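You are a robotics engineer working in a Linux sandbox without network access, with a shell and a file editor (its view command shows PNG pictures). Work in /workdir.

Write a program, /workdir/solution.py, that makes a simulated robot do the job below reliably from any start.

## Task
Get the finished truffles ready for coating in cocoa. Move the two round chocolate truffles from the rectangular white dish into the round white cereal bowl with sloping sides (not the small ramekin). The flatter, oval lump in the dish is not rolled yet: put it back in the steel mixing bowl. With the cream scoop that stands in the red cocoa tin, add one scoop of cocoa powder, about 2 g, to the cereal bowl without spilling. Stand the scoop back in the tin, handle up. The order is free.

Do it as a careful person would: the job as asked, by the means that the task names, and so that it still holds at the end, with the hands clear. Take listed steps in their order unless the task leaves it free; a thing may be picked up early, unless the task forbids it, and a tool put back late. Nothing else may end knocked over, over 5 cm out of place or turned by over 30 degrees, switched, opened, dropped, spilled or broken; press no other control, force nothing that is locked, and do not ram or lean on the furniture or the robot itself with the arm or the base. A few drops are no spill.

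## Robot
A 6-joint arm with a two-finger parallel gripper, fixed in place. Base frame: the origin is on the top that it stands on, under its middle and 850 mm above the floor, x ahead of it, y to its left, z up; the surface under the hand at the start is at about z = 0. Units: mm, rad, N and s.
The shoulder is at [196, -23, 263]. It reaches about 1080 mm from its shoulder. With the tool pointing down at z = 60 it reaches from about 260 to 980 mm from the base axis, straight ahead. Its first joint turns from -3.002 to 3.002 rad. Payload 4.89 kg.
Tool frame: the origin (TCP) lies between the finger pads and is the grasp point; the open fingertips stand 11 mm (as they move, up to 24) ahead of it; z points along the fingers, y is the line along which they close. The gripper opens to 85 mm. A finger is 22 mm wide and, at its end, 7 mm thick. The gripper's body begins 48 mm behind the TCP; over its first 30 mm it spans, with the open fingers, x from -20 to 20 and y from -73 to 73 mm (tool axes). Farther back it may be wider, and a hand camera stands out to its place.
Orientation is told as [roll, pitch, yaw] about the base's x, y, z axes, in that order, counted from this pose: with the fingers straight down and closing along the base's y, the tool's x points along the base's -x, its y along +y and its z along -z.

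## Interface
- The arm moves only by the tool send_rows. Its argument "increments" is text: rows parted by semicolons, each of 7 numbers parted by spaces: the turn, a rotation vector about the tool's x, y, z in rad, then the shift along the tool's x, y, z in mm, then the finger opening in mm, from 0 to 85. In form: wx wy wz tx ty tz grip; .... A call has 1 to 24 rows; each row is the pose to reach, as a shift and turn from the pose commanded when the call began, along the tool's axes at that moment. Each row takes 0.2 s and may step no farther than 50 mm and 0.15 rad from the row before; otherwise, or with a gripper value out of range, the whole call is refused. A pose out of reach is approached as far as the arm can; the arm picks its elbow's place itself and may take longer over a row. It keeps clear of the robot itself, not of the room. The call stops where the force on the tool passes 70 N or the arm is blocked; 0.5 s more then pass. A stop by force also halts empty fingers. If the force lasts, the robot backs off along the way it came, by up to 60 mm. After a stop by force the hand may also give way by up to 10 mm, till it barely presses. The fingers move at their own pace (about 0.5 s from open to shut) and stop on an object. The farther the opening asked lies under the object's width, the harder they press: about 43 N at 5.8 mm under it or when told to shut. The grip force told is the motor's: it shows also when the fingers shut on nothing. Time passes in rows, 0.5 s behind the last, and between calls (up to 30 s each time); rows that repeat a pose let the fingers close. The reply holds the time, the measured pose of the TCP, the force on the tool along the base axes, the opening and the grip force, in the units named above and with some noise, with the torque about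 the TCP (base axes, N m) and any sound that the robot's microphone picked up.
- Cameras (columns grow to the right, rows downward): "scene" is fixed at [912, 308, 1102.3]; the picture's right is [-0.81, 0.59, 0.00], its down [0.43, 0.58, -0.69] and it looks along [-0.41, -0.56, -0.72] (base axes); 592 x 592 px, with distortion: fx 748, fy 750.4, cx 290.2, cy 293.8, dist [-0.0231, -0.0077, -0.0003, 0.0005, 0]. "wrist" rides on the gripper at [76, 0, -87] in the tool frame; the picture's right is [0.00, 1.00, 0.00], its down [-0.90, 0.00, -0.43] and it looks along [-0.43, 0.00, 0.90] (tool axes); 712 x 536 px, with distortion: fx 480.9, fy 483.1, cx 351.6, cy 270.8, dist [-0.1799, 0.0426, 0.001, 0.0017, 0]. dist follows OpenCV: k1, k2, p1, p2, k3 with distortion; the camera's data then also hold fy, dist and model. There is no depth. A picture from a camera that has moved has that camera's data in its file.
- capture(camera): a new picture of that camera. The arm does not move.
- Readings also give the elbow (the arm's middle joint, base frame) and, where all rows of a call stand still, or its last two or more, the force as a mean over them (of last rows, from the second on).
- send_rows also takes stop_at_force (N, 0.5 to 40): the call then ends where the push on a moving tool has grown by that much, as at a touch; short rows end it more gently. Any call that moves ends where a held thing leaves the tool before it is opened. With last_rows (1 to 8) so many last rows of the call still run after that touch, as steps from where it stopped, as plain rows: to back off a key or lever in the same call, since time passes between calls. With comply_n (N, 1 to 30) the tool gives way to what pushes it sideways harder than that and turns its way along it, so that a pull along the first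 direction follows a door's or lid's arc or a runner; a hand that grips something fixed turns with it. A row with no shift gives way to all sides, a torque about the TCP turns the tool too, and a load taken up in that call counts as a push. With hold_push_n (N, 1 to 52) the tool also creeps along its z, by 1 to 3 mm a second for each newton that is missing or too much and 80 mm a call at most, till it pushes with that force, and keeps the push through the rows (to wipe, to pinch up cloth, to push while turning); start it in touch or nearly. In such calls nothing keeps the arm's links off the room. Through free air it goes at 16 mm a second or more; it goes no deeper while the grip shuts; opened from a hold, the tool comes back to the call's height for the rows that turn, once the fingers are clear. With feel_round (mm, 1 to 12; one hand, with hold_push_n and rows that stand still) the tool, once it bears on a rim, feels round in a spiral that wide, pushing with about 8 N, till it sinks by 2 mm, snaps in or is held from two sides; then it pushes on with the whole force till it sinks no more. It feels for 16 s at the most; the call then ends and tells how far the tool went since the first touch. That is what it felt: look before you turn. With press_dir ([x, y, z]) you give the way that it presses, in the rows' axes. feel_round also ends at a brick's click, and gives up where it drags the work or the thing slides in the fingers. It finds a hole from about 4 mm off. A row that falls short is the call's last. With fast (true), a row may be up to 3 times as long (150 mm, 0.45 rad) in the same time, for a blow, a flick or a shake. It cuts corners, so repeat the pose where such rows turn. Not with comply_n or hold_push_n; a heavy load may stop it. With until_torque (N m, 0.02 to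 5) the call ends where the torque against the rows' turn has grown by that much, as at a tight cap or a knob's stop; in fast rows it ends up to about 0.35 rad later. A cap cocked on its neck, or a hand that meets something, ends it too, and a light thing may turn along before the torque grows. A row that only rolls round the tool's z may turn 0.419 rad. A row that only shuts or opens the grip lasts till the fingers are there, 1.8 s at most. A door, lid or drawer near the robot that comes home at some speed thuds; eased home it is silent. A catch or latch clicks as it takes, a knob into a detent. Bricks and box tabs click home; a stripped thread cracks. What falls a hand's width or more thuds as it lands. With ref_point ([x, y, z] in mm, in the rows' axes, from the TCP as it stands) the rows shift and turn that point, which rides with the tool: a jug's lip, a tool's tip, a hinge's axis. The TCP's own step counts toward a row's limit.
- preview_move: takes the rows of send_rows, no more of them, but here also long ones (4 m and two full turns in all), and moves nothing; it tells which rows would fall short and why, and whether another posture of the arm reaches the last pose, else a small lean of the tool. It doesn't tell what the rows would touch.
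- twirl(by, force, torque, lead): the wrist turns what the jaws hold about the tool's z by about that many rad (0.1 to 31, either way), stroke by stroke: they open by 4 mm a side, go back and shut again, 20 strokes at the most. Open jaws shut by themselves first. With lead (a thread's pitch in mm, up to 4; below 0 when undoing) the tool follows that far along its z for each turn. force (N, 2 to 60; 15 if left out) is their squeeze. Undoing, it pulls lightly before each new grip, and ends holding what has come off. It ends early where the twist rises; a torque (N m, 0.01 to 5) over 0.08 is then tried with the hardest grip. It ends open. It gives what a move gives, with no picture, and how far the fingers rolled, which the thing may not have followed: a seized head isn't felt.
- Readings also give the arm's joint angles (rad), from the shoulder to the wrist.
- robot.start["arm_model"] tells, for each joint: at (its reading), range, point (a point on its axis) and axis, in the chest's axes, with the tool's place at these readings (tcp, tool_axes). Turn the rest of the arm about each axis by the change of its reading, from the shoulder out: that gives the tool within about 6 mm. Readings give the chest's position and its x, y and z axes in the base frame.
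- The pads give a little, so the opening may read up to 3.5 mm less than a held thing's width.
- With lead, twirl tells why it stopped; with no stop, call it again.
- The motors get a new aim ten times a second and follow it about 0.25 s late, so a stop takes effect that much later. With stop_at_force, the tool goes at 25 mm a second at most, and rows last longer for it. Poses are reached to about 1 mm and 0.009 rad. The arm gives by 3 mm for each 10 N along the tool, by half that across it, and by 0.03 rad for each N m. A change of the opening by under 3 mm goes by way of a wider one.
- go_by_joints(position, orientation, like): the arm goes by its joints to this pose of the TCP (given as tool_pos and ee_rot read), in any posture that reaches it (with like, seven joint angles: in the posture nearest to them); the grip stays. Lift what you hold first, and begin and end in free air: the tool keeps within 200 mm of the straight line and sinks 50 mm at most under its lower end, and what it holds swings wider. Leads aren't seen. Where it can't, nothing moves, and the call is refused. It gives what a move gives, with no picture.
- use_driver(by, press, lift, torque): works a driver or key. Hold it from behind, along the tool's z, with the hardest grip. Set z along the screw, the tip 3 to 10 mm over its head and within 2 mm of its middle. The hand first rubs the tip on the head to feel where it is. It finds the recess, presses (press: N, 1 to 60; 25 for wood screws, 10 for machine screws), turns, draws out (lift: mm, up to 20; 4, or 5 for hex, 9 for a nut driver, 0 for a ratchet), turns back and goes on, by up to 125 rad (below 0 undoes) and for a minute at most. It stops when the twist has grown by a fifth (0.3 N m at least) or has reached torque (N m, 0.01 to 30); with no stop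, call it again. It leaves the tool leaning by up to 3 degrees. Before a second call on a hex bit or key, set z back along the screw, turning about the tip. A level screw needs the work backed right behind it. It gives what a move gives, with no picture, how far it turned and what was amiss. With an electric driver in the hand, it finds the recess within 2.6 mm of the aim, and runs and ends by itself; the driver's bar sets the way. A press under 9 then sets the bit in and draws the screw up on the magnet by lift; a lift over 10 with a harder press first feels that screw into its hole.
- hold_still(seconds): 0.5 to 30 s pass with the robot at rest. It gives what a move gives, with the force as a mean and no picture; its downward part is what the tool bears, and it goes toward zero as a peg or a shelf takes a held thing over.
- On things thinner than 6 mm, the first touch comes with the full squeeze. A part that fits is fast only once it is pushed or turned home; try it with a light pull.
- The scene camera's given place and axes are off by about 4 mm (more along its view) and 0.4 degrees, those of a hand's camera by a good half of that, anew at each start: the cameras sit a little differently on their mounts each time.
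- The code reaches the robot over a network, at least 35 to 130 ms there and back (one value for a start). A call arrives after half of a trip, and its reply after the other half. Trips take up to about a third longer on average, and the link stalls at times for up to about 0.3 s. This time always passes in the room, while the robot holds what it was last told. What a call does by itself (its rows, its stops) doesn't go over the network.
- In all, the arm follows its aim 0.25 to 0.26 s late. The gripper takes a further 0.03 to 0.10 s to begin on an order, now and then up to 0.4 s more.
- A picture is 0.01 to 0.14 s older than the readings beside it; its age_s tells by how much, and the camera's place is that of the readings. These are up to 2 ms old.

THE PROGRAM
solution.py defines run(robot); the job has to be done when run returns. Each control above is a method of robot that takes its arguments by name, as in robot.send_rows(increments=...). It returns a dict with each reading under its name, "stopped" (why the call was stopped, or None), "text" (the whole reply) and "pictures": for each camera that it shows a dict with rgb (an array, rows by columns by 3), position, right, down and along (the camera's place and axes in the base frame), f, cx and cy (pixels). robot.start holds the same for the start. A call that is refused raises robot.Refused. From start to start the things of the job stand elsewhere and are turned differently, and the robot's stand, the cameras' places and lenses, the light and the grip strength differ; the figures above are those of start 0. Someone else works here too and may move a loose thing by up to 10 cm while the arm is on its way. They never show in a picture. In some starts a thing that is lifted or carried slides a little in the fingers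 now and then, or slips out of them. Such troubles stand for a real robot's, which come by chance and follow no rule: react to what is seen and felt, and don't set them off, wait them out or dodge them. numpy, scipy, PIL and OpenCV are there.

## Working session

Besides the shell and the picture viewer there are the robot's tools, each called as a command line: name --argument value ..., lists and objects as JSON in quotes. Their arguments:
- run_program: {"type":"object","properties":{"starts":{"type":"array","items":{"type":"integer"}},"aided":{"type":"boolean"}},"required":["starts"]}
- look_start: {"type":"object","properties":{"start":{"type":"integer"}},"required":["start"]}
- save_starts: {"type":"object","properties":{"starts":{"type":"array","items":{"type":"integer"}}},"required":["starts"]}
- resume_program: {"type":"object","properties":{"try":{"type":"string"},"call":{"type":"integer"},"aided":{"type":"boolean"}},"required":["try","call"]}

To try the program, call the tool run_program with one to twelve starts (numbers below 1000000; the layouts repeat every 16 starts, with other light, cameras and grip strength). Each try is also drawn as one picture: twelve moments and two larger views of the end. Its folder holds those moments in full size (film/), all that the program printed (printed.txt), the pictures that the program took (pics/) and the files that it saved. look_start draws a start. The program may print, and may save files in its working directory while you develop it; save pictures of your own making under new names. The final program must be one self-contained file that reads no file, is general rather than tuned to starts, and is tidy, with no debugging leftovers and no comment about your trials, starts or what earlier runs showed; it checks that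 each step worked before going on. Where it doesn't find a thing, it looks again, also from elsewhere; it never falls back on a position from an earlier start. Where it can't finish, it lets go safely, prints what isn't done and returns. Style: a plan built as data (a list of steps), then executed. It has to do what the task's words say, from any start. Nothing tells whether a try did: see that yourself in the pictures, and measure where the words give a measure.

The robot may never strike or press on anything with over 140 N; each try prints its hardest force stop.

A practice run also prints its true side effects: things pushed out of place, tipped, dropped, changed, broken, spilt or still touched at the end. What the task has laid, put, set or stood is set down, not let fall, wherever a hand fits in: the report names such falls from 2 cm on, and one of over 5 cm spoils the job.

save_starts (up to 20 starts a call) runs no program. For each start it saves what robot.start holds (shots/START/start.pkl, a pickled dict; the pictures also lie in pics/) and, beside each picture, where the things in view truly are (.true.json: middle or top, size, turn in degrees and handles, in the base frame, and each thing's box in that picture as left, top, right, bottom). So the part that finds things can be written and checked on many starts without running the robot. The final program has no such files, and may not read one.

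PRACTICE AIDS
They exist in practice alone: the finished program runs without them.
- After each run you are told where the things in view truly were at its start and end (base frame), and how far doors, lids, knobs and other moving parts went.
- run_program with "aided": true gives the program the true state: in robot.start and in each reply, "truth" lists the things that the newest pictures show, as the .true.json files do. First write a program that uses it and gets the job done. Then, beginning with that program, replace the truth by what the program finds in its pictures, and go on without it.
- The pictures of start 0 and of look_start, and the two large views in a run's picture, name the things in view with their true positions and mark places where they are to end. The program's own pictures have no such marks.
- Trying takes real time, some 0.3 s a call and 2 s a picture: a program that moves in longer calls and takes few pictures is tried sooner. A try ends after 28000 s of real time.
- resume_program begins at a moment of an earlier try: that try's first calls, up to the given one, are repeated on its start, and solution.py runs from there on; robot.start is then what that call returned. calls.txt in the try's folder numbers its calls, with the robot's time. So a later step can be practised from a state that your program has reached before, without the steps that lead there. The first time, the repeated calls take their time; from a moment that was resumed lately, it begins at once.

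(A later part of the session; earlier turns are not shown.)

```bash
cd /workdir && cat p4_job.py
```

```text
# --------------------------------------------------------------------- the job

LOOK_HEIGHT = {DISH: 250, BOWL: 130, STEEL: 160, TIN: 120}    # of the TCP over the rim

SPARE_OPENING = 16      # by which the open fingers are wider than a piece

CARRY_ROLL = 30         # the scoop's lean from upright with the cup's mouth turned up
POUR_ROLL = -45
DRAW_ROLL = 12
STAND_ROLL = 14
LAY_ROLL = 50
CUP_CLEAR_Z = 200       # with its middle this high the cup passes over everything
POUR_Z = 72
LEAST_HEAP = 28         # square mm of cocoa over the cup's rim
FAIR_HEAP = 95          # a cup with a bigger heap holds well over 2 g
TRIM_ROLLS = (-12, -15, -18, -20, -22, -24)


@dataclass(frozen=True)
class Sort:
    """How one sort of piece is gripped."""
    middle: float          # height of its middle
    ahead: float           # of its middle from the TCP
    widest: float
    squeeze: float

    def grip_pose(self, piece, floor, lean, yaw):
        z = floor + self.middle + 11 * abs(np.sin(np.radians(lean)))
        return drawn_back(np.r_[piece.xy, z, 0, lean, yaw], self.ahead)


TRUFFLE = Sort(middle=TRUFFLE_RADIUS, ahead=11, widest=34, squeeze=4)
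LUMP = Sort(middle=12, ahead=13, widest=48, squeeze=5)


@dataclass
class Load:
    """A piece in the fingers."""
    source: np.ndarray     # the pose in which it was gripped
    lift: float            # from its underside up to the TCP
    width: float
    extent: np.ndarray     # where it showed between the pads after the lift


class Job:
    def __init__(self, robot):
        self.robot = robot
        self.hand = Hand(robot)
        self.home = self.hand.pose
        self.known = {}          # vessel kind -> the vessel where it was last seen
        self.load = None
        self.losses = []         # places over which a piece left the fingers
        self.misses = 0          # grips made since the last piece was set down
        self.lump_is_back = False
        self.brown = 0.0         # area covered in the cereal bowl before the cocoa
        self.has_scoop = False
        self.scoop_yaw = 0.0     # with which the scoop stood in the tin
        self.tipped = False      # whether the scoop has been tipped over the cereal bowl

    # Finding the vessels

    def spot(self, view, kind, around, reach):
        """Note and return a vessel if the picture shows it."""
        others = [vessel for other, vessel in self.known.items() if other not in (kind, PROCESSOR)]
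        found = find_vessel(view, kind, around, reach, others)
        if found:
            self.known[kind] = found
        return found

    def survey(self, picture=None, kinds=VESSELS):
        view = View(picture or self.robot.start["pictures"]["scene"])
        for kind in kinds:
            self.spot(view, kind, view.on_plane(view.matrix[:2, 2], 0)[0, :2], 750)

    def travel(self, target):
        """Go up, across and down to a pose; a held piece is kept as low as the way allows."""
        start = self.hand.pose
        z = CUP_CLEAR_Z if self.has_scoop else CLEAR_Z
        if self.load and TIN in self.known:
            way = np.linspace(start[:2], target[:2], 30)
            z = 48 + max([BOWL.top] + [v.top for v in self.known.values() if v.outside(way).min() < 100])
        if not self.has_scoop and apart(start[:2], target[:2]) < 50 and apart(start[3:], target[3:]) < 20:
            z = 0
        up, over = start.copy(), target.copy()
        up[2], over[2] = max(start[2], z), max(target[2], z)
        corners = [corner for corner, end in ((up, start), (over, target)) if corner[2] > end[2] + 1]
        self.hand.move(*corners, target, stride=16 if self.has_scoop else 30 if self.load else 44)

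    def look_at(self, xy, z, height, yaw=None):
        """A picture of the place (xy, z) with the hand at a height above it, or as near as it gets."""
        if self.has_scoop:
            target = pose(at(xy, CUP_CLEAR_Z), self.hand.pose[5] if yaw is None else yaw, CARRY_ROLL)
        else:
            yaw = bearing(xy) - 45 if yaw is None else yaw
            back = 0.3 * (height + CAMERA_BACK) - CAMERA_OUT
            target = pose(at(xy - back * toward(yaw), z + height), yaw)
        with suppress(OutOfReach):
            self.travel(target)
        return self.hand.look()

    def stand_clear(self):
        """Go back to where the hand began, which is out of the way."""
        if self.has_scoop:
            self.travel(pose(at(self.home, CUP_CLEAR_Z), self.home[5], CARRY_ROLL))
        else:
            self.travel(self.home)

    def places_to_look(self, kind):
        """Places and heights from which to look for a vessel, the likeliest first."""
        if kind in self.known:
            yield self.known[kind].xy, 60 if self.load and kind is BOWL else LOOK_HEIGHT[kind]
            yield self.known[kind].xy, 360 - kind.height
        self.known.pop(kind, None)
        self.stand_clear()
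        self.survey(self.robot.capture(camera="scene")["pictures"]["scene"], [kind])
        if kind in self.known:
            yield self.known[kind].xy, 340 - kind.height
        for radius, angles in ((520, range(-76, 51, 25)), (760, range(40, -81, -20))):
            for angle in angles:
                yield radius * toward(angle), 380 - kind.height

    def locate(self, kind, yaw=None):
        """Hover over a vessel; return it and the picture that shows it."""
        for xy, height in self.places_to_look(kind):
            for _ in range(3):
                view = self.look_at(xy, kind.height, height, yaw)
                found = self.spot(view, kind, xy, 180)
                if not found:
                    break
                if apart(found.xy, xy) < 25:
                    return found, view
                xy = found.xy
        raise Trouble(f"the {kind.name} is not to be seen")

    def confirm(self, kind):
        """Take a picture and return it if it shows the vessel's rim where it was last seen."""
        view = self.hand.look()
        found, share = fit_rim(view, self.known[kind])
        if share < 0.45 or apart(found.xy, self.known[kind].xy) > 6:
            raise Trouble(f"the {kind.name} is not where it was")
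        return view

    def align_camera(self):
        """Measure the wrist camera's mounting error by seeing the cereal bowl from two sides."""
        self.hand.camera_error = np.zeros(3)
        bowl, _ = self.locate(BOWL)
        yaw, middles, rises = self.hand.nearest_yaw(bowl.xy, bearing(bowl.xy) - 100, 360), [], []
        for side in (yaw + 180, yaw):
            view = self.look_at(bowl.xy, BOWL.height, 150, side)
            seen = find_vessel(view, BOWL, bowl.xy, 30)
            if not seen:
                raise Trouble("the cereal bowl is not where it was")
            middles.append(view.origin[:2] + (seen.xy - view.origin[:2]) / seen.scale)
            rises.append((view.origin[2] - BOWL.height) * (1 / seen.scale - 1))
        error = at((middles[0] - middles[1]) / 2, np.mean(rises))
        if np.linalg.norm(error[:2]) > 12 or abs(rises[0] - rises[1]) > 5:
            raise Trouble("the two looks at the cereal bowl disagree")
        self.hand.camera_error = error @ self.hand.axes
        self.known[BOWL] = replace(bowl, xy=np.mean(middles, axis=0))

    # The pieces of chocolate

    def pieces_in(self, kind):
        vessel, view = self.locate(kind)
        pieces = find_pieces(view, vessel.xy, kind.floor + TRUFFLE_RADIUS, np.hypot(*kind.half))
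        return [piece for piece in pieces if vessel.outside(piece.xy) < -15]

    def strays(self):
        """Look by look, the pieces that lie on the table where one was lost or round the dish."""
        for xy in self.losses + [self.known[DISH].xy + 130 * toward(angle) for angle in (90, 180, 270, 0)]:
            xy = within_reach(xy)
            yield [piece for piece in find_pieces(self.look_at(xy, 0, 300), xy, TRUFFLE_RADIUS, 220)
                   if piece.shade < 0.42 and piece.fit > 0.8
                   and all(vessel.outside(piece.xy) > -15 for vessel in self.known.values())]

    def room(self, target, opening, pieces=()):
        """How near the hand comes to a vessel or a piece when it goes along its fingers to a pose."""
        outline = target[:3] + hand_outline(opening) @ axes_of(target).T
        swept = np.concatenate([outline - back * axes_of(target)[:, 2] for back in range(0, 111, 10)])
        rooms = [vessel.clearance(swept, vessel.outside(target[:2]) < 0).min() for vessel in self.known.values()]
        for piece in pieces:
            rooms.append(np.linalg.norm(outline[:8, :2] - piece.xy, axis=1).min() - piece.length / 2 - 3)
        return min(rooms)

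    def merit(self, target, opening, pieces=()):
        """Room counts most for a pose; then little lean and little turn."""
        turning = abs(target[5] - self.hand.pose[5])
        return min(self.room(target, opening, pieces), 14) - 0.2 * abs(target[4]) - 0.02 * turning

    def plan_grip(self, piece, others, floor, sort):
        """Lean and yaw for a grip: across a flat lump, and from end to end of a truffle that is out of round."""
        def merit(angles):
            width = piece.across(angles[1])
            if sort is LUMP:
                awkward = 0.3 * width + 8 * abs(np.sin(np.radians(2 * (angles[1] - piece.angle))))
            else:
                awkward = -0.5 * width * (piece.elongation > 1.15)
            return self.merit(sort.grip_pose(piece, floor, *angles), width + SPARE_OPENING, others) - awkward
        return max(product((0, -12, 12, -25, 25), usable_yaws(piece.xy, piece.angle, 10)), key=merit)

    def pick(self, piece, others, floor, sort):
        hand = self.hand
        lean, yaw = self.plan_grip(piece, others, floor, sort)
        target = sort.grip_pose(piece, floor, lean, yaw)
        opening = piece.across(yaw) + SPARE_OPENING
        if self.room(target, opening, others) < 2:
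            opening -= SPARE_OPENING / 2
        if floor == 0 and self.room(target, opening) < -3:
            raise Trouble("there is no room for the hand beside the piece")
        hand.opening = opening
        self.travel(drawn_back(target, 103))
        near = find_pieces(hand.look(), piece.xy, floor + sort.middle, 15)
        if not near:
            raise Trouble("the piece is not where it was")
        target, width = sort.grip_pose(near[0], floor, lean, yaw), min(near[0].across(yaw), sort.widest)
        hand.move(drawn_back(target, 73))
        for waypoint in (drawn_back(target, 34), target):
            if hand.move(waypoint, stride=5, guard=4) and apart(hand.tcp, waypoint[:3]) > 4:
                raise Trouble("the fingers met something on the way down")
            if piece_in_hand(hand.look(), target[:3], hand.axes) is None:
                raise Trouble("the piece is not between the fingers")
        if not hand.squeeze(width - sort.squeeze - min(0.7 * self.misses, 2)):
            hand.grip(opening)
            raise Trouble("the grip did not take")
        self.misses += 1
        self.load = Load(target, hand.tcp[2] - floor, width, None)
        hand.move(drawn_back(hand.pose, 85), stride=15)
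        self.load.extent = self.check_load(hand.look())

    def check_load(self, view):
        extent = piece_in_hand(view, self.hand.tcp, self.hand.axes)
        if extent is None:
            raise Trouble("the piece is not in the fingers")
        return extent

    def sag(self, view):
        """How far the held piece has slid down in the fingers since it was lifted."""
        extent = self.check_load(view)
        return 0.0 if self.load.extent is None else float(np.clip((extent - self.load.extent).min(), 0, 15))

    def release(self):
        hand, load = self.hand, self.load
        self.load, self.misses = None, 0
        hand.grip(max(load.width, hand.width + 3) + 5)
        hand.shift(40 * Z, stride=10)
        hand.shift(75 * Z)
        hand.grip(50)

    def fetch(self, sort, choose):
        """Pick up the piece that choose takes out of those in the dish, or else of those on the table."""
        in_dish = self.pieces_in(DISH)
        for on_table in chain([[]], self.strays()):
            piece = choose(in_dish + on_table)
            if piece:
                others = [other for other in in_dish + on_table if other is not piece]
                return self.pick(piece, others, DISH.floor if piece in in_dish else 0, sort)
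        raise Trouble("it is not to be seen")

    def return_lump(self):
        def the_lump(pieces):
            lump = max(pieces, key=lambda piece: piece.elongation, default=None)
            return lump if lump and (len(pieces) > 2 or lump.elongation > LUMP_ELONGATION) else None

        fell_in = self.losses and STEEL in self.known and self.known[STEEL].outside(self.losses[0]) < -20
        if self.load or not fell_in:
            if not self.load:
                self.fetch(LUMP, the_lump)
            self.set_down_lump()
        self.lump_is_back = True

    def set_down_lump(self):
        """Lower the held lump in the middle of the mixing bowl until it touches the mix."""
        hand = self.hand
        steel, view = self.locate(STEEL)
        yaw, lowest = hand.pose[5], STEEL.floor + self.load.lift + self.sag(view)
        hand.move(pose(at(steel.xy, STEEL.height + 50), yaw), stride=30)
        self.check_load(hand.look())
        hand.move(pose(at(steel.xy, lowest), yaw), stride=5, guard=2.5)
        if hand.tcp[2] > lowest + 40:
            raise Trouble("the hand met something above the mix")
        spot = hand.tcp[:2]
        self.release()
        steel, view = self.locate(STEEL)
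        if piece_in_hand(view, hand.tcp, hand.axes) is not None or steel.outside(spot) > -20:
            self.losses.insert(0, spot)
            raise Trouble("the lump did not stay in the mixing bowl")

    def move_truffle(self, count):
        """Bring the number of truffles in the cereal bowl up to count."""
        def a_truffle(pieces):
            rolled = [piece for piece in pieces if self.lump_is_back or piece.elongation < LUMP_ELONGATION]
            return min(rolled, key=lambda piece: piece.elongation, default=None)

        if not self.load:
            if len(self.pieces_in(BOWL)) >= count:
                return
            self.fetch(TRUFFLE, a_truffle)
        self.set_down_truffle()
        if len(self.pieces_in(BOWL)) < count:
            raise Trouble("too few truffles show in the cereal bowl")

    def set_down_truffle(self):
        """Set the held truffle on the bowl's floor, beside the middle and opposite one that lies there."""
        hand = self.hand
        inside = self.pieces_in(BOWL)
        middle, z = self.known[BOWL].xy, BOWL.floor + self.load.lift + 2
        if inside:
            way = bearing(middle - inside[0].xy)
            spot = inside[0].xy + (inside[0].length / 2 + TRUFFLE_RADIUS + 2) * toward(way)
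            spot = middle + (spot - middle) * min(1, 21 / max(apart(spot, middle), 1))
            yaws = usable_yaws(spot, way, 180)
        else:
            spot, yaws = middle, usable_yaws(middle, 0, 10)
        yaw = max(yaws, key=lambda yaw: self.merit(pose(at(spot, z), yaw), self.load.width + 5))
        if not inside:
            spot = middle - (TRUFFLE_RADIUS + 1) * toward(yaw)
        self.travel(pose(at(spot, 125), yaw))
        z += self.sag(self.confirm(BOWL))
        if hand.move(pose(at(spot, 88), yaw), stride=5, guard=2):
            raise Trouble("the hand met something over the bowl")
        self.confirm(BOWL)
        if hand.move(pose(at(spot, z), yaw), stride=5, guard=2.5) and hand.tcp[2] > z + 15:
            raise Trouble("the hand met something above the bowl's floor")
        self.release()

    # The scoop

    def find_scoop(self):
        """The tin, the middle of the scoop's ring above it and the way the cup faces."""
        tin, from_above = self.locate(TIN)
        self.hand.opening = WIDE_OPEN
        side = bearing(find_ring([from_above], tin)[0][:2] - tin.xy)
        for _ in range(5):
            yaw = self.hand.nearest_yaw(tin.xy, side + 180, 360)
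            self.travel(pose(at(tin.xy + 60 * toward(side), CLEAR_Z + 10), yaw))
            ring, heading, fit = find_ring([from_above, self.confirm(TIN)], tin)
            lean = bearing(ring[:2] - tin.xy)
            facing = abs(wrap(lean - side)) < 35
            if facing and fit > 0.52:
                return tin, ring, heading
            side = lean if fit > 0.4 and not facing else side + 100
        raise Trouble("the scoop does not stand in the tin")

    def take_scoop(self):
        hand = self.hand
        tin, ring, heading = self.find_scoop()
        along = handle_direction(ring, heading, tin)
        roll = np.degrees(np.arcsin(along[:2] @ toward(heading)))
        target = pose(ring - 12 * along, hand.nearest_yaw(tin.xy, heading - 90, 360), roll)
        hand.opening = 40
        self.travel(drawn_back(target, 75))
        self.confirm(TIN)
        if hand.move(target, stride=5, guard=3):
            raise Trouble("the fingers met something on the way to the scoop")
        hand.grip(0)
        if not 5 < hand.width < 13:
            hand.grip(40)
            raise Trouble("the fingers missed the scoop's ring")
        self.has_scoop, self.scoop_yaw = True, target[5]
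        hand.steer((CUP_REACH + 12) * along @ hand.axes + 2 * Y)

    def cup_in_tin(self, ahead, z, roll):
        """The pose with the cup at a height in or over the tin, ahead of its middle as the cup faces."""
        return pose(at(self.known[TIN].xy + ahead * toward(self.scoop_yaw + 90), z), self.scoop_yaw, roll)

    def inspect_cup(self):
        """Hold the cup against the tin's dark mouth, note how it sits in the hand and return its heap."""
        hand = self.hand
        target = self.cup_in_tin(-7, TIN.height + 32, 15)
        hand.move(target - np.r_[9 * toward(target[5]), 0, 0, 0, 0], stride=12)
        view = self.confirm(TIN)
        cup = find_cup(view, hand.tcp, hand.axes, hand.tip)
        if cup is None:
            raise Trouble("the scoop's cup is not to be seen")
        hand.steer((cup[0], hand.tip[1], cup[2]))
        return heap_on_cup(view, hand.tcp, hand.axes, cup)

    def lower_cup(self, ahead, roll):
        """Take the cup from over the tin down to its floor."""
        hand = self.hand
        hand.move(self.cup_in_tin(0, TIN.height + 28, roll), stride=12)
        for z, highest in ((110, 120), (22, 55)):
            hand.move(self.cup_in_tin(ahead, z, roll), stride=5, guard=3)
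            if hand.pose[2] > highest:
                raise Trouble("the scoop met something on the way into the tin")
            self.confirm(TIN)

    def draw_up(self):
        """Lift the cup straight up through the cocoa, which fills it."""
        heights = (max(30, self.hand.pose[2]), TIN.height + 25)
        self.hand.move(*(self.cup_in_tin(4.5, z, DRAW_ROLL) for z in heights), stride=8)

    def tip_in_tin(self, roll):
        """Tip the cup for a moment in the tin's mouth, where all that falls from it goes back."""
        upright = self.cup_in_tin(-3, TIN.height + 10, 8)
        self.hand.move(upright, self.cup_in_tin(-3, TIN.height, roll), stride=14)
        self.robot.hold_still(seconds=1)
        self.hand.move(upright, stride=14)

    def dig(self):
        """Fill the cup anew: empty it, sweep it twice across the tin's floor and bring it up along the wall."""
        self.tip_in_tin(POUR_ROLL)
        self.lower_cup(-8, 6)
        z = self.hand.pose[2] + 1
        sweeps = ((22, z, 21), (22, z + 15, 24), (-10, z + 25, 6), (-10, z, 5), (22, z, 21))
        rise = ((22, z + 35, 28), (12, 110, 28), (4.5, TIN.height + 25, 28))
        for way, stride in ((sweeps, 5), (rise, 8)):
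            self.hand.move(*(self.cup_in_tin(*point) for point in way), stride=stride)

    def trim_heap(self):
        """Tip an overfull cup further each time, until enough of its heap has broken off."""
        heap = self.inspect_cup()
        excess = 0.8 * (heap - FAIR_HEAP)
        for roll in TRIM_ROLLS:
            if excess <= 0:
                break
            self.tip_in_tin(roll)
            before, heap = heap, self.inspect_cup()
            excess -= max(before - heap, 0)

    def pour(self):
        hand = self.hand
        hand.move(self.cup_in_tin(4.5, CUP_CLEAR_Z, CARRY_ROLL), stride=10)
        bowl, _ = self.locate(BOWL, bearing(self.known.get(BOWL, self.known[TIN]).xy) - 5)
        yaw = bearing(bowl.xy) - 5
        over, near, inside = (pose(at(bowl.xy, z), yaw, CARRY_ROLL) for z in (CUP_CLEAR_Z, 115, POUR_Z))
        hand.move(over, near, stride=16)
        self.confirm(BOWL)
        if hand.move(inside, stride=5, guard=2):
            hand.shift(10 * Z)
        self.confirm(BOWL)
        place = hand.pose[:3]
        hand.move(pose(place, yaw, 0), stride=16)
        self.confirm(BOWL)
        self.tipped = True
        for roll in (POUR_ROLL, POUR_ROLL - 12):
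            hand.move(pose(place, yaw, roll), stride=16)
            self.robot.hold_still(seconds=0.5)
            if heap_on_cup(hand.look(), hand.tcp, hand.axes, hand.tip) < LEAST_HEAP:
                break
        hand.move(pose(place, yaw, CARRY_ROLL), over, stride=20)

    def add_cocoa(self):
        if self.has_scoop:
            self.locate(TIN, self.scoop_yaw)
        elif self.tipped:
            return
        else:
            self.take_scoop()
            self.draw_up()
            self.trim_heap()
        for _ in range(4):
            if self.inspect_cup() > LEAST_HEAP:
                return self.pour()
            if self.tipped:
                return
            self.dig()
            self.trim_heap()
        raise Trouble("the scoop comes up empty")

    def stand_scoop(self):
        if self.has_scoop:
            self.locate(TIN, self.scoop_yaw)
            self.inspect_cup()
            self.lower_cup(5, STAND_ROLL)
            self.release_scoop()
        self.find_scoop()

    def release_scoop(self):
        self.has_scoop = False
        self.hand.steer()
        self.hand.grip(30)
        self.hand.move(drawn_back(self.hand.pose, 75), stride=15)
        self.hand.grip(WIDE_OPEN)

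    # Checking and getting out of trouble

    def check_dish(self):
        if self.pieces_in(DISH):
            raise Trouble("a piece still lies in the dish")

    def measure_bowl(self):
        bowl, view = self.locate(BOWL)
        return brown_area(view, bowl)

    def note_bowl(self):
        self.brown = self.measure_bowl()

    def check_cocoa(self):
        if not self.tipped or self.measure_bowl() < self.brown + 100:
            raise Trouble("no cocoa shows in the cereal bowl")

    def recover(self):
        """Lift the hand into free air and find out whether it still holds anything."""
        hand = self.hand
        where = hand.tcp[:2].copy()
        hand.grip(hand.opening)
        if self.has_scoop and hand.width < 3:
            self.release_scoop()
        hand.shift(max((CUP_CLEAR_Z if self.has_scoop else 130) - hand.pose[2], 0) * Z, stride=12)
        if self.load and piece_in_hand(hand.look(), hand.tcp, hand.axes) is None:
            self.losses = [where, (where + self.load.source[:2]) / 2] + self.losses[:2]
            self.load = None
        if not self.load and not self.has_scoop:
            hand.grip(50)

    def put_piece_back(self):
        """Set a held piece down where it was taken."""
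        if self.load:
            self.travel(drawn_back(self.load.source, 100))
            self.hand.move(self.load.source, stride=5, guard=2.5)
            self.release()

    def lay_scoop_down(self):
        """Lay a scoop that is still held in the dish."""
        if self.has_scoop:
            dish, _ = self.locate(DISH)
            xy, yaw = within_reach(dish.xy, 840), bearing(dish.xy) - 5
            self.travel(pose(at(xy, CUP_CLEAR_Z), yaw, LAY_ROLL))
            self.hand.move(pose(at(xy, DISH.floor + 12), yaw, LAY_ROLL), stride=5, guard=2.5)
            self.release_scoop()


@dataclass(frozen=True)
class Step:
    name: str
    action: object
    arguments: tuple = ()
    attempts: int = 5
    let_go: object = None       # frees the hand if every attempt fails


PLAN = [
    Step("find the vessels", Job.survey),
    Step("align the wrist camera", Job.align_camera, attempts=3),
    Step("put the lump back in the mixing bowl", Job.return_lump, let_go=Job.put_piece_back),
    Step("move the first truffle to the cereal bowl", Job.move_truffle, (1,), let_go=Job.put_piece_back),
    Step("move the second truffle to the cereal bowl", Job.move_truffle, (2,), let_go=Job.put_piece_back),
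    Step("see the cereal bowl without cocoa", Job.note_bowl, attempts=2),
    Step("see that the dish is empty", Job.check_dish, attempts=2),
    Step("add a scoop of cocoa to the cereal bowl", Job.add_cocoa),
    Step("stand the scoop back in the tin", Job.stand_scoop, let_go=Job.lay_scoop_down),
    Step("see the cocoa in the cereal bowl", Job.check_cocoa, attempts=2),
    Step("take the hand clear", Job.stand_clear, attempts=2),
]


def attempt(job, name, action, *arguments):
    try:
        action(job, *arguments)
        return True
    except (Trouble, job.robot.Refused) as trouble:
        print(f"{name}: {trouble}")
        return False


def carry_out(job, step):
    for _ in range(step.attempts):
        if attempt(job, step.name, step.action, *step.arguments):
            return True
        attempt(job, "recover", Job.recover)
    if step.let_go:
        attempt(job, "let go", step.let_go)
    return False


def run(robot):
    job = Job(robot)
    undone = [step.name for step in PLAN if not carry_out(job, step)]
    print("Not done: " + "; ".join(undone) if undone else "All done.")
```

```bash
cd /workdir && cat p2_vision.py p3_arm.py
```

```text
# ---------------------------------------------------------------------- seeing

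class View:
    """One picture with its camera's geometry."""

    def __init__(self, picture, shift=(0, 0, 0)):
        self.rgb = np.asarray(picture["rgb"], np.float32)
        self.origin = np.add(picture["position"], shift)
        self.axes = np.array([picture["right"], picture["down"], picture["along"]], float)
        self.matrix = np.array([[picture["f"], 0, picture["cx"]],
                                [0, picture.get("fy", picture["f"]), picture["cy"]],
                                [0, 0, 1]], float)
        self.dist = np.array(picture.get("dist", np.zeros(5)), float)

    def project(self, points):
        """Pixels of points; those far out of view land outside the picture."""
        local = (np.asarray(points, float) - self.origin) @ self.axes.T
        x, y = (local[..., i] / np.maximum(local[..., 2], 1) for i in (0, 1))
        k1, k2, p1, p2, k3 = self.dist
        r2 = x * x + y * y
        gain = 1 + r2 * (k1 + r2 * (k2 + r2 * k3))
        bent = np.stack([x * gain + 2 * p1 * x * y + p2 * (r2 + 2 * x * x),
                         y * gain + 2 * p2 * x * y + p1 * (r2 + 2 * y * y)], -1)
        pixels = bent * np.diag(self.matrix)[:2] + self.matrix[:2, 2]
        return np.where((r2 < 1.6)[..., None], pixels, -99.0)

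    def rays(self, pixels):
        pixels = np.asarray(pixels, float).reshape(-1, 1, 2)
        flat = cv2.undistortPointsIter(pixels, self.matrix, self.dist, None, None,
                                       (cv2.TERM_CRITERIA_COUNT, 20, 0)).reshape(-1, 2)
        rays = np.c_[flat, np.ones(len(flat))] @ self.axes
        return rays / np.linalg.norm(rays, axis=1, keepdims=True)

    def on_plane(self, pixels, z):
        rays = self.rays(pixels)
        return self.origin + rays * ((z - self.origin[2]) / rays[:, 2:])

    def sample(self, points):
        """Colours at a 2-D array of points, and which of the points are in view."""
        pixels = self.project(points).astype(np.float32)
        size = np.array(self.rgb.shape[1::-1])
        seen = ((pixels > 2) & (pixels < size - 3)).all(-1)
        return cv2.remap(self.rgb, pixels, None, cv2.INTER_LINEAR, borderMode=cv2.BORDER_REPLICATE), seen


def square(xy, z, reach, step):
    """A level square grid of points round xy; x grows with the columns."""
    ticks = np.arange(-reach, reach + step, step)
    x, y = np.meshgrid(ticks + xy[0], ticks + xy[1])
    return np.stack([x, y, np.full_like(x, z)], -1)


def lift(xy, z):
    return np.concatenate([xy, np.full(xy.shape[:-1] + (1,), z)], -1)


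def saturation(colours):
    return 1 - colours.min(-1) / np.maximum(colours.max(-1), 1)


def edge_directions(colours, seen):
    """Direction of the edge at each pixel, as a double-angle vector of length up to 1."""
    image = cv2.GaussianBlur(np.sqrt(colours), (0, 0), 0.8)
    gx, gy = cv2.Sobel(image, cv2.CV_32F, 1, 0) / 8, cv2.Sobel(image, cv2.CV_32F, 0, 1) / 8
    xx, yy, xy = (cv2.GaussianBlur(t.sum(-1), (0, 0), 0.8) for t in (gx * gx, gy * gy, gx * gy))
    weight = (seen / (xx + yy + 0.12)).astype(np.float32)
    return (xx - yy) * weight, 2 * xy * weight


def fit_rim(view, vessel):
    """The vessel moved onto the nearby edge, and the share of its rim in view that fits."""
    points, normals = vessel.outline()
    pixel = apart(view.origin, at(vessel.xy, vessel.height)) / view.matrix[0, 0]
    pose, share = np.r_[vessel.xy, vessel.angle, 0.0], 0.0
    for reach in (4 + 0.06 * vessel.half[0], 2 + 2 * pixel):
        axes = turn(Z, pose[2])[:2, :2].T
        arm, out = (1 + pose[3]) * points @ axes, normals @ axes
        offsets = np.arange(-reach, reach, pixel / 2)
        across = (pose[:2] + arm)[:, None] + offsets[None, :, None] * out[:, None]
        colours, seen = view.sample(lift(across, vessel.height))
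        colours = cv2.GaussianBlur(np.sqrt(colours), (7, 1), 1.5)
        contrast = np.linalg.norm(np.gradient(colours, axis=1), axis=-1)
        seen = seen.all(1)
        usable = seen & (contrast.max(1) > 0.12)
        if usable.sum() < 30:
            return vessel, 0.0
        misfit = offsets[contrast.argmax(1)][usable]
        slopes = np.c_[out, np.radians(arm[:, 0] * out[:, 1] - arm[:, 1] * out[:, 0]), (arm * out).sum(1)][usable]
        change = np.zeros(4)
        for spread in np.geomspace(reach, max(pixel, 0.8), 12):
            weighted = slopes.T / (1 + ((misfit - slopes @ change) / spread) ** 2)
            change = np.linalg.solve(weighted @ slopes + np.diag([0.01, 0.01, 0.1, 3000]), weighted @ misfit)
        pose += change
        share = (np.abs(misfit - slopes @ change) < 1.5 + pixel).sum() / seen.sum()
    return replace(vessel, xy=pose[:2], angle=pose[2], scale=1 + pose[3]), share * (abs(pose[3]) < 0.1)


def has_right_colour(view, vessel):
    points = vessel.outline()[0] @ turn(Z, vessel.angle)[:2, :2].T
    rings = vessel.xy + np.linspace(0.45, 0.85, 5)[:, None, None] * points
    colours, seen = view.sample(lift(rings, vessel.height))
    if not seen.any():
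        return False
    colour = np.median(colours[seen], axis=0)
    return (vessel.brightness[0] <= colour.max() <= vessel.brightness[1]
            and vessel.saturation[0] <= saturation(colour) <= vessel.saturation[1])


def find_vessel(view, vessel, around, reach, others=()):
    """The vessel where the picture shows its rim near a place and clear of others, or None."""
    step = max(vessel.half[0] / 40, 1.8)
    grid = square(around, vessel.height, reach + 1.3 * vessel.half[0], step)
    colours, seen = view.sample(grid)
    cos2, sin2 = edge_directions(colours, seen)
    points, normals = vessel.outline()
    best, best_angle = np.zeros(seen.shape, np.float32), np.zeros(seen.shape)
    margin = int(np.hypot(*vessel.half) / step) + 2
    cos2, sin2, visible = (np.pad(image, margin).astype(np.float32) for image in (cos2, sin2, seen))
    for angle in [0] if vessel.is_round else range(0, 180, 4):
        axes = turn(Z, angle)[:2, :2].T
        score, in_view = np.zeros_like(best), np.zeros_like(best)
        for (column, row), (nx, ny) in zip(np.rint(points @ axes / step).astype(int)[::2] + margin,
                                           (normals @ axes).astype(np.float32)[::2]):
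            window = np.s_[row:row + len(best), column:column + len(best)]
            score += (nx * nx - ny * ny) * cos2[window] + 2 * nx * ny * sin2[window]
            in_view += visible[window]
        score /= np.maximum(in_view, 0.3 * len(points))
        best_angle[score > best] = angle
        best = np.maximum(best, score)
    best[np.linalg.norm(grid[..., :2] - around, axis=-1) > reach] = 0
    peaks = np.argwhere((best > 0.42) & (best == cv2.dilate(best, np.ones((15, 15)))))
    for row, column in sorted(peaks, key=lambda peak: -best[tuple(peak)])[:12]:
        guess = replace(vessel, xy=grid[row, column, :2], angle=best_angle[row, column])
        is_free = all(other.outside(guess.xy) > 0.6 * vessel.half[1] for other in others)
        if is_free and has_right_colour(view, guess):
            found, share = fit_rim(view, guess)
            if share > 0.45:
                return found
    return None


@dataclass(frozen=True, eq=False)
class Piece:
    """A piece of chocolate as seen from above."""
    xy: np.ndarray
    length: float
    width: float
    angle: float           # of its long axis
    shade: float           # its brightness over that of what it lies on
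    fit: float             # share of its outline that shows as a sharp edge

    @property
    def elongation(self):
        return self.length / self.width

    def across(self, yaw):
        """Its width between fingers that come with this yaw."""
        return self.width + (self.length - self.width) * np.sin(np.radians(self.angle - yaw)) ** 2


def trace_piece(view, xy, z):
    """The piece round a place, from the sharp edge of its outline, or None."""
    middle = at(xy, z)
    sight = (middle - view.origin) / apart(middle, view.origin)
    away = toward(bearing(sight))
    stretch = np.eye(2) - (1 + 1 / sight[2]) * np.outer(away, away)
    angles, radii = np.arange(0, 360, 6.0), np.arange(0, 32, 0.4)
    spokes = toward(angles).T
    waves = np.c_[np.ones(len(angles)), spokes, toward(2 * angles).T]
    for _ in range(3):
        points = lift(xy + radii[None, :, None] * (spokes @ stretch)[:, None], z)
        colours, seen = view.sample(points)
        seen &= view.project(points)[..., 1] < FINGERTIP_ROW * len(view.rgb)
        if not seen[:, radii < 20].all():
            return None
        blue = grey_opening(colours[..., 2], (3, 11)) + 12
        rise = np.log(np.roll(blue, -3, 1) / np.roll(blue, 3, 1))
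        rise *= seen & (radii > 8) & (radii < 29)
        edge = rise.argmax(1)
        shape = np.r_[np.median(radii[edge]), np.zeros(4)]
        for spread in (6, 4, 3, 2, 1.5, 1, 1):
            weighted = waves.T / (1 + ((radii[edge] - waves @ shape) / spread) ** 2)
            shape = np.linalg.solve(weighted @ waves, weighted @ radii[edge])
        xy = xy + shape[1:3] @ stretch
    sharp = (rise.max(1) > 0.22) & (np.abs(radii[edge] - waves @ shape) < 2.5)
    oval = np.hypot(*shape[3:])
    length, width = 2 * (shape[0] + oval), 2 * (shape[0] - oval)
    if sharp.mean() < 0.6 or not (22 < width < 39 and 27 < length < min(52, 2 * width)):
        return None
    shade = np.median(colours[:, radii < 10, 0]) / np.median(colours[:, -1, 0])
    return Piece(xy, length, width, bearing(shape[3:]) / 2, shade, sharp.mean())


def find_pieces(view, around, z, reach):
    """The dark, truffle-sized things within reach of a place, taken to lie at height z."""
    grid = square(around, z, reach + 30, 1.0)
    colours, seen = view.sample(grid)
    blue = cv2.medianBlur(colours[..., 2].astype(np.uint8), 7)
    ground = cv2.morphologyEx(blue, cv2.MORPH_CLOSE, np.ones((56, 56)))
    shade = cv2.GaussianBlur(np.log((blue + 12.0) / (ground + 12.0)), (0, 0), 5)
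    clear = seen & (view.project(grid)[..., 1] < FINGERTIP_ROW * len(view.rgb))
    spots = 6 * np.argwhere((clear & (shade < -0.4))[::6, ::6])
    traced, pieces = [], []
    for row, column in sorted(spots, key=lambda spot: shade[tuple(spot)])[:120]:
        xy = grid[row, column, :2]
        if not any(other.fit > 0.85 and apart(xy, other.xy) < 20 for other in traced):
            traced += filter(None, [trace_piece(view, xy, z)])
    for piece in sorted(traced, key=lambda piece: -piece.fit):
        if all(apart(piece.xy, other.xy) > 22 for other in pieces):
            pieces.append(piece)
    return [piece for piece in pieces if apart(piece.xy, around) < reach]


def piece_in_hand(view, tcp, axes):
    """Where along the tool a piece between the pads seems to begin and end, or None."""
    ahead, across = np.meshgrid(np.arange(-30.0, 62), np.linspace(-7, 7, 9), indexing="ij")
    colours, _ = view.sample(tcp + np.stack([0 * ahead, across, ahead], -1) @ axes.T)
    dark = np.r_[False, median_filter(np.median(colours.max(-1), axis=1), 7) < 75, False]
    runs = np.flatnonzero(np.diff(dark)).reshape(-1, 2)
    for first, last in runs:
        near, far = ahead[first, 0], ahead[last - 1, 0]
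        if far - near > 30 and near < 10 and far > 15:
            return np.array([near, far])
    return None


def outline_contrast(view, points, outwards, gap):
    """How much whiter the picture is just inside an outline than just outside it, from 0 to 1."""
    inner, seen = view.sample(points - gap * outwards)
    outer, _ = view.sample(points + gap * outwards)
    inner, outer = (np.maximum(colours[..., 2] - 0.4 * colours[..., 0], 0) for colours in (inner, outer))
    return (np.clip((inner - outer) / (inner + outer + 25), -0.1, 0.4) / 0.4 * seen).mean(-1)


def handle_direction(ring, heading, tin):
    """From the ring down the handle, for a scoop whose cup is in the middle of the tin."""
    lean = tin.xy + 1.3 * np.moveaxis(toward(heading), 0, -1) - ring[..., :2]
    drop = np.sqrt(np.maximum(CUP_REACH ** 2 - (lean ** 2).sum(-1, keepdims=True), 1))
    return np.concatenate([lean, -drop], -1) / CUP_REACH


def ring_fit(views, tin, guesses, gap):
    """For each guess (x, y, z, heading) of the scoop's ring, how well the pictures agree."""
    ring, heading = guesses[:, :3], guesses[:, 3]
    along = handle_direction(ring, heading, tin)
    side = np.cross(lift(toward(heading).T, 0), along)
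    side /= np.linalg.norm(side, axis=1, keepdims=True)
    cos, sin = toward(np.arange(25, 336, 5.0))[:, None, :, None]
    radial = cos * along[:, None] + sin * side[:, None]
    tangent = cos * side[:, None] - sin * along[:, None]
    middle = ring[:, None] + RING_RADIUS * radial
    fits = []
    for view in views:
        out = np.cross(tangent, middle - view.origin)
        out *= np.sign((out * radial).sum(-1, keepdims=True)) / np.linalg.norm(out, axis=-1, keepdims=True)
        fits.append(outline_contrast(view, middle + RING_TUBE * out, out, gap))
    return np.mean(fits, axis=0)


def find_ring(views, tin):
    """Middle of the scoop's ring above the tin, the way its cup faces, and how well that fits."""
    lean, radius, z, twist = (grid.ravel() for grid in np.meshgrid(
        np.arange(0, 360, 4.0), np.arange(28, 44, 3.0), np.arange(168, 187, 4.5), np.arange(-60, 61, 20.0)))
    guesses = np.c_[tin.xy + radius[:, None] * toward(lean).T, z, lean - 180 + twist]
    fits = np.concatenate([ring_fit(views, tin, part, 2.5) for part in np.array_split(guesses, 10)])
    best = guesses[(fits - 0.008 * (z - z.min()) - 0.002 * np.abs(twist)).argmax()]
    moves = np.stack(np.meshgrid(*[np.arange(-3, 4)] * 4), -1).reshape(-1, 4) * [1, 1, 1, 4]
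    for size, gap in ((1.5, 2.5), (0.8, 1.8), (0.4, 1.2), (0.2, 1.2)):
        guesses = best + size * moves
        fits = ring_fit(views, tin, guesses, gap)
        best = guesses[fits > fits.max() - 0.01].mean(0)
    return best[:3], wrap(best[3]), fits.max()


def find_cup(view, tcp, axes, expected):
    """The cup's middle in tool axes, seen from the side against the tin's mouth, or None."""
    swing, sway = (grid.ravel() for grid in np.meshgrid(np.arange(-45, 46, 1.0), np.arange(-8, 8.1, 0.5)))
    places = np.c_[swing, sway + expected[1], np.sqrt(np.dot(expected, expected) - swing ** 2)]
    middles = tcp + places @ axes.T
    sideways = np.cross(axes[:, 1], middles - view.origin)
    sideways /= np.linalg.norm(sideways, axis=1, keepdims=True)
    cos, sin = toward(np.arange(-85, 86, 5.0))[:, None, :, None]
    out = sin * sideways[:, None] - cos * axes[:, 1]
    fits = outline_contrast(view, middles[:, None] + (CUP_RADIUS - 1.5) * out, out, 2.0)
    return places[fits > fits.max() - 0.03].mean(0) if fits.max() > 0.55 else None


def is_cocoa(colours, white):
    """Which colours are those of cocoa powder, given that of something white beside it."""
    red, green, blue = np.moveaxis(np.maximum(colours, 1) / white, -1, 0)
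    return (red > 0.24) & (red < 0.8) & (green > 0.48 * red) & (green < 0.8 * red) & (blue > 0.78 * green)


def heap_on_cup(view, tcp, axes, cup):
    """Area in square mm of the cocoa that stands over the cup's rim, seen from the side."""
    middle = tcp + axes @ cup
    sideways = np.cross(axes[:, 1], middle - view.origin)
    sideways /= np.linalg.norm(sideways)
    across, over = np.meshgrid(np.arange(-24, 24, 0.5), np.arange(-12, 18, 0.5))
    colours, _ = view.sample(middle + across[..., None] * sideways + over[..., None] * axes[:, 1])
    white = np.median(colours[(over < -6) & (np.abs(across) < 10)], axis=0)
    cocoa = cv2.morphologyEx(np.uint8(is_cocoa(colours, white) & (over > -3)), cv2.MORPH_OPEN, np.ones((4, 4)))
    return cocoa.sum() / 4


def brown_area(view, bowl):
    """Area in square mm that chocolate and cocoa cover in the cereal bowl."""
    grid = square(bowl.xy, 16, 55, 0.5)
    colours = cv2.medianBlur(view.sample(grid)[0], 5)
    inside = np.linalg.norm(grid[..., :2] - bowl.xy, axis=-1) < 55
    red, green, blue = np.moveaxis(colours / np.percentile(colours[inside], 75, axis=0), -1, 0)
    brown = np.uint8(((blue < 0.25) | (green < 0.85 * red)) & inside)
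    return cv2.morphologyEx(brown, cv2.MORPH_CLOSE, np.ones((9, 9))).sum() / 4


# ---------------------------------------------------------------------- moving

FINGERS_DOWN = np.diag([-1.0, 1.0, -1.0])
WIDE_OPEN = 85
CLEAR_Z = 245           # with the TCP this high the fingers pass over everything


def pose(point, yaw, roll=0.0):
    return np.r_[point, roll, 0.0, yaw]


def axes_of(target):
    return Rotation.from_euler("xyz", target[3:], degrees=True).as_matrix() @ FINGERS_DOWN


def drawn_back(target, distance):
    """The pose moved back along its own fingers."""
    return target - np.r_[distance * axes_of(target)[:, 2], 0, 0, 0]


def within_reach(xy, radius=880):
    """The place, or the nearest to it at which the arm can also rise high."""
    return xy * min(1, radius / np.linalg.norm(xy))


def usable_yaws(xy, yaw, period):
    """The yaws that differ from yaw by whole periods and that the wrist can take over a place."""
    middle = bearing(xy) - 12
    return [y for y in yaw % period + period * np.arange(-360 // period, 360 // period) if abs(y - middle) < 150]


def hand_outline(opening):
    """Points on the outside of the fingers, the gripper's body and the camera, in tool axes."""
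    gap = opening / 2
    sections = ((11, gap + 7, 21), (11, gap + 9, 0), (11, gap + 16, -15), (11, gap + 26, -30),
                (20, 73, -48), (38, 60, -78), (38, 38, -130))
    points = [(i * x, j * y, z) for x, y, z in sections for i in (-1, 1) for j in (-1, 1)]
    return np.array(points + [(CAMERA_OUT + 22, y, 22 - CAMERA_BACK) for y in (-22, 22)], float)


class Hand:
    """The arm, steered by poses (x, y, z, roll, pitch, yaw) of the TCP or of a held tool's tip."""

    def __init__(self, robot):
        self.robot = robot
        self.opening = WIDE_OPEN
        self.camera_error = np.zeros(3)
        self.steer()
        self.read(robot.start)

    def read(self, reply, aim=None):
        """Take the readings. Rows count from the commanded place, which is the aim unless the arm stopped."""
        self.tcp = np.array(reply["tool_pos"], float)
        reached = aim is not None and not reply["stopped"] and apart(aim, self.tcp) < 4
        self.commanded = aim + 0.3 * (self.tcp - aim) if reached else self.tcp
        self.axes = Rotation.from_euler("xyz", reply["ee_rot"]).as_matrix() @ FINGERS_DOWN
        self.width = reply["width"]
        self.wrist_yaw = np.degrees(reply["joint angles"][0] - reply["joint angles"][-1])

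    def steer(self, tip=(0, 0, 0)):
        """From now on, poses are those of this point in tool axes and of the line to it."""
        self.tip = np.array(tip, float)
        self.swing = turn(Y, np.degrees(np.arctan2(tip[0], tip[2])))

    @property
    def pose(self):
        roll, pitch, yaw = Rotation.from_matrix(self.axes @ self.swing @ FINGERS_DOWN).as_euler("xyz", degrees=True)
        yaw = self.wrist_yaw + wrap(yaw - self.wrist_yaw)
        return np.r_[self.commanded + self.axes @ self.tip, roll, pitch, yaw]

    def tool_at(self, target):
        axes = axes_of(target) @ self.swing.T
        return target[:3] - axes @ self.tip, axes

    def row(self, target):
        tcp, axes = self.tool_at(target)
        numbers = np.r_[Rotation.from_matrix(self.axes.T @ axes).as_rotvec(), (tcp - self.commanded) @ self.axes]
        return " ".join(f"{number:.4f}" for number in numbers) + f" {self.opening:.1f}"

    def move(self, *targets, stride=44, guard=None):
        """Go through the poses in straight lines. With a guard in N, tell whether a touch ended it."""
        path, last = [], self.pose
        for target in targets:
            rows = max(apart(last[:3], target[:3]) / stride, apart(last[3:], target[3:]) / min(7.5, stride / 3.5))
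            path += list(np.linspace(last, target, int(rows) + 2)[1:])
            last = target
        options = {"stop_at_force": guard} if guard else {}
        for first in range(0, len(path), 22):
            part = path[first:first + 22]
            reply = self.robot.send_rows(increments="; ".join(map(self.row, part + part[-1:] * 2)), **options)
            aim = self.tool_at(part[-1])[0]
            self.read(reply, aim)
            if reply["stopped"]:
                if guard and "as much as was asked" in reply["stopped"]:
                    return True
                raise Trouble(reply["stopped"])
            if apart(self.tcp, aim) > 8 or apart(self.pose[3:], part[-1][3:]) > 3:
                raise OutOfReach("the arm did not reach its aim")
        return False

    def shift(self, by, **options):
        return self.move(self.pose + np.r_[by, 0, 0, 0], **options)

    def grip(self, opening):
        self.opening = float(np.clip(opening, 0, WIDE_OPEN))
        rows = "; ".join([f"0 0 0 0 0 0 {self.opening:.1f}"] * 3)
        self.read(self.robot.send_rows(increments=rows), self.commanded)

    def squeeze(self, opening):
        """Close by a millimetre a row, so as not to overshoot into something soft; tell whether it holds."""
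        self.opening = float(opening)
        steps = min(int(self.width - opening), 12)
        rows = (f"0 0 0 0 0 0 {opening + max(left, 0):.1f}" for left in range(steps, -3, -1))
        reply = self.robot.send_rows(increments="; ".join(rows))
        self.read(reply, self.commanded)
        return not reply["stopped"]

    def look(self):
        return View(self.robot.capture(camera="wrist")["pictures"]["wrist"], self.axes @ self.camera_error)

    def nearest_yaw(self, xy, yaw, period):
        return min(usable_yaws(xy, yaw, period) or [wrap(yaw)], key=lambda y: abs(y - self.pose[5]))
```

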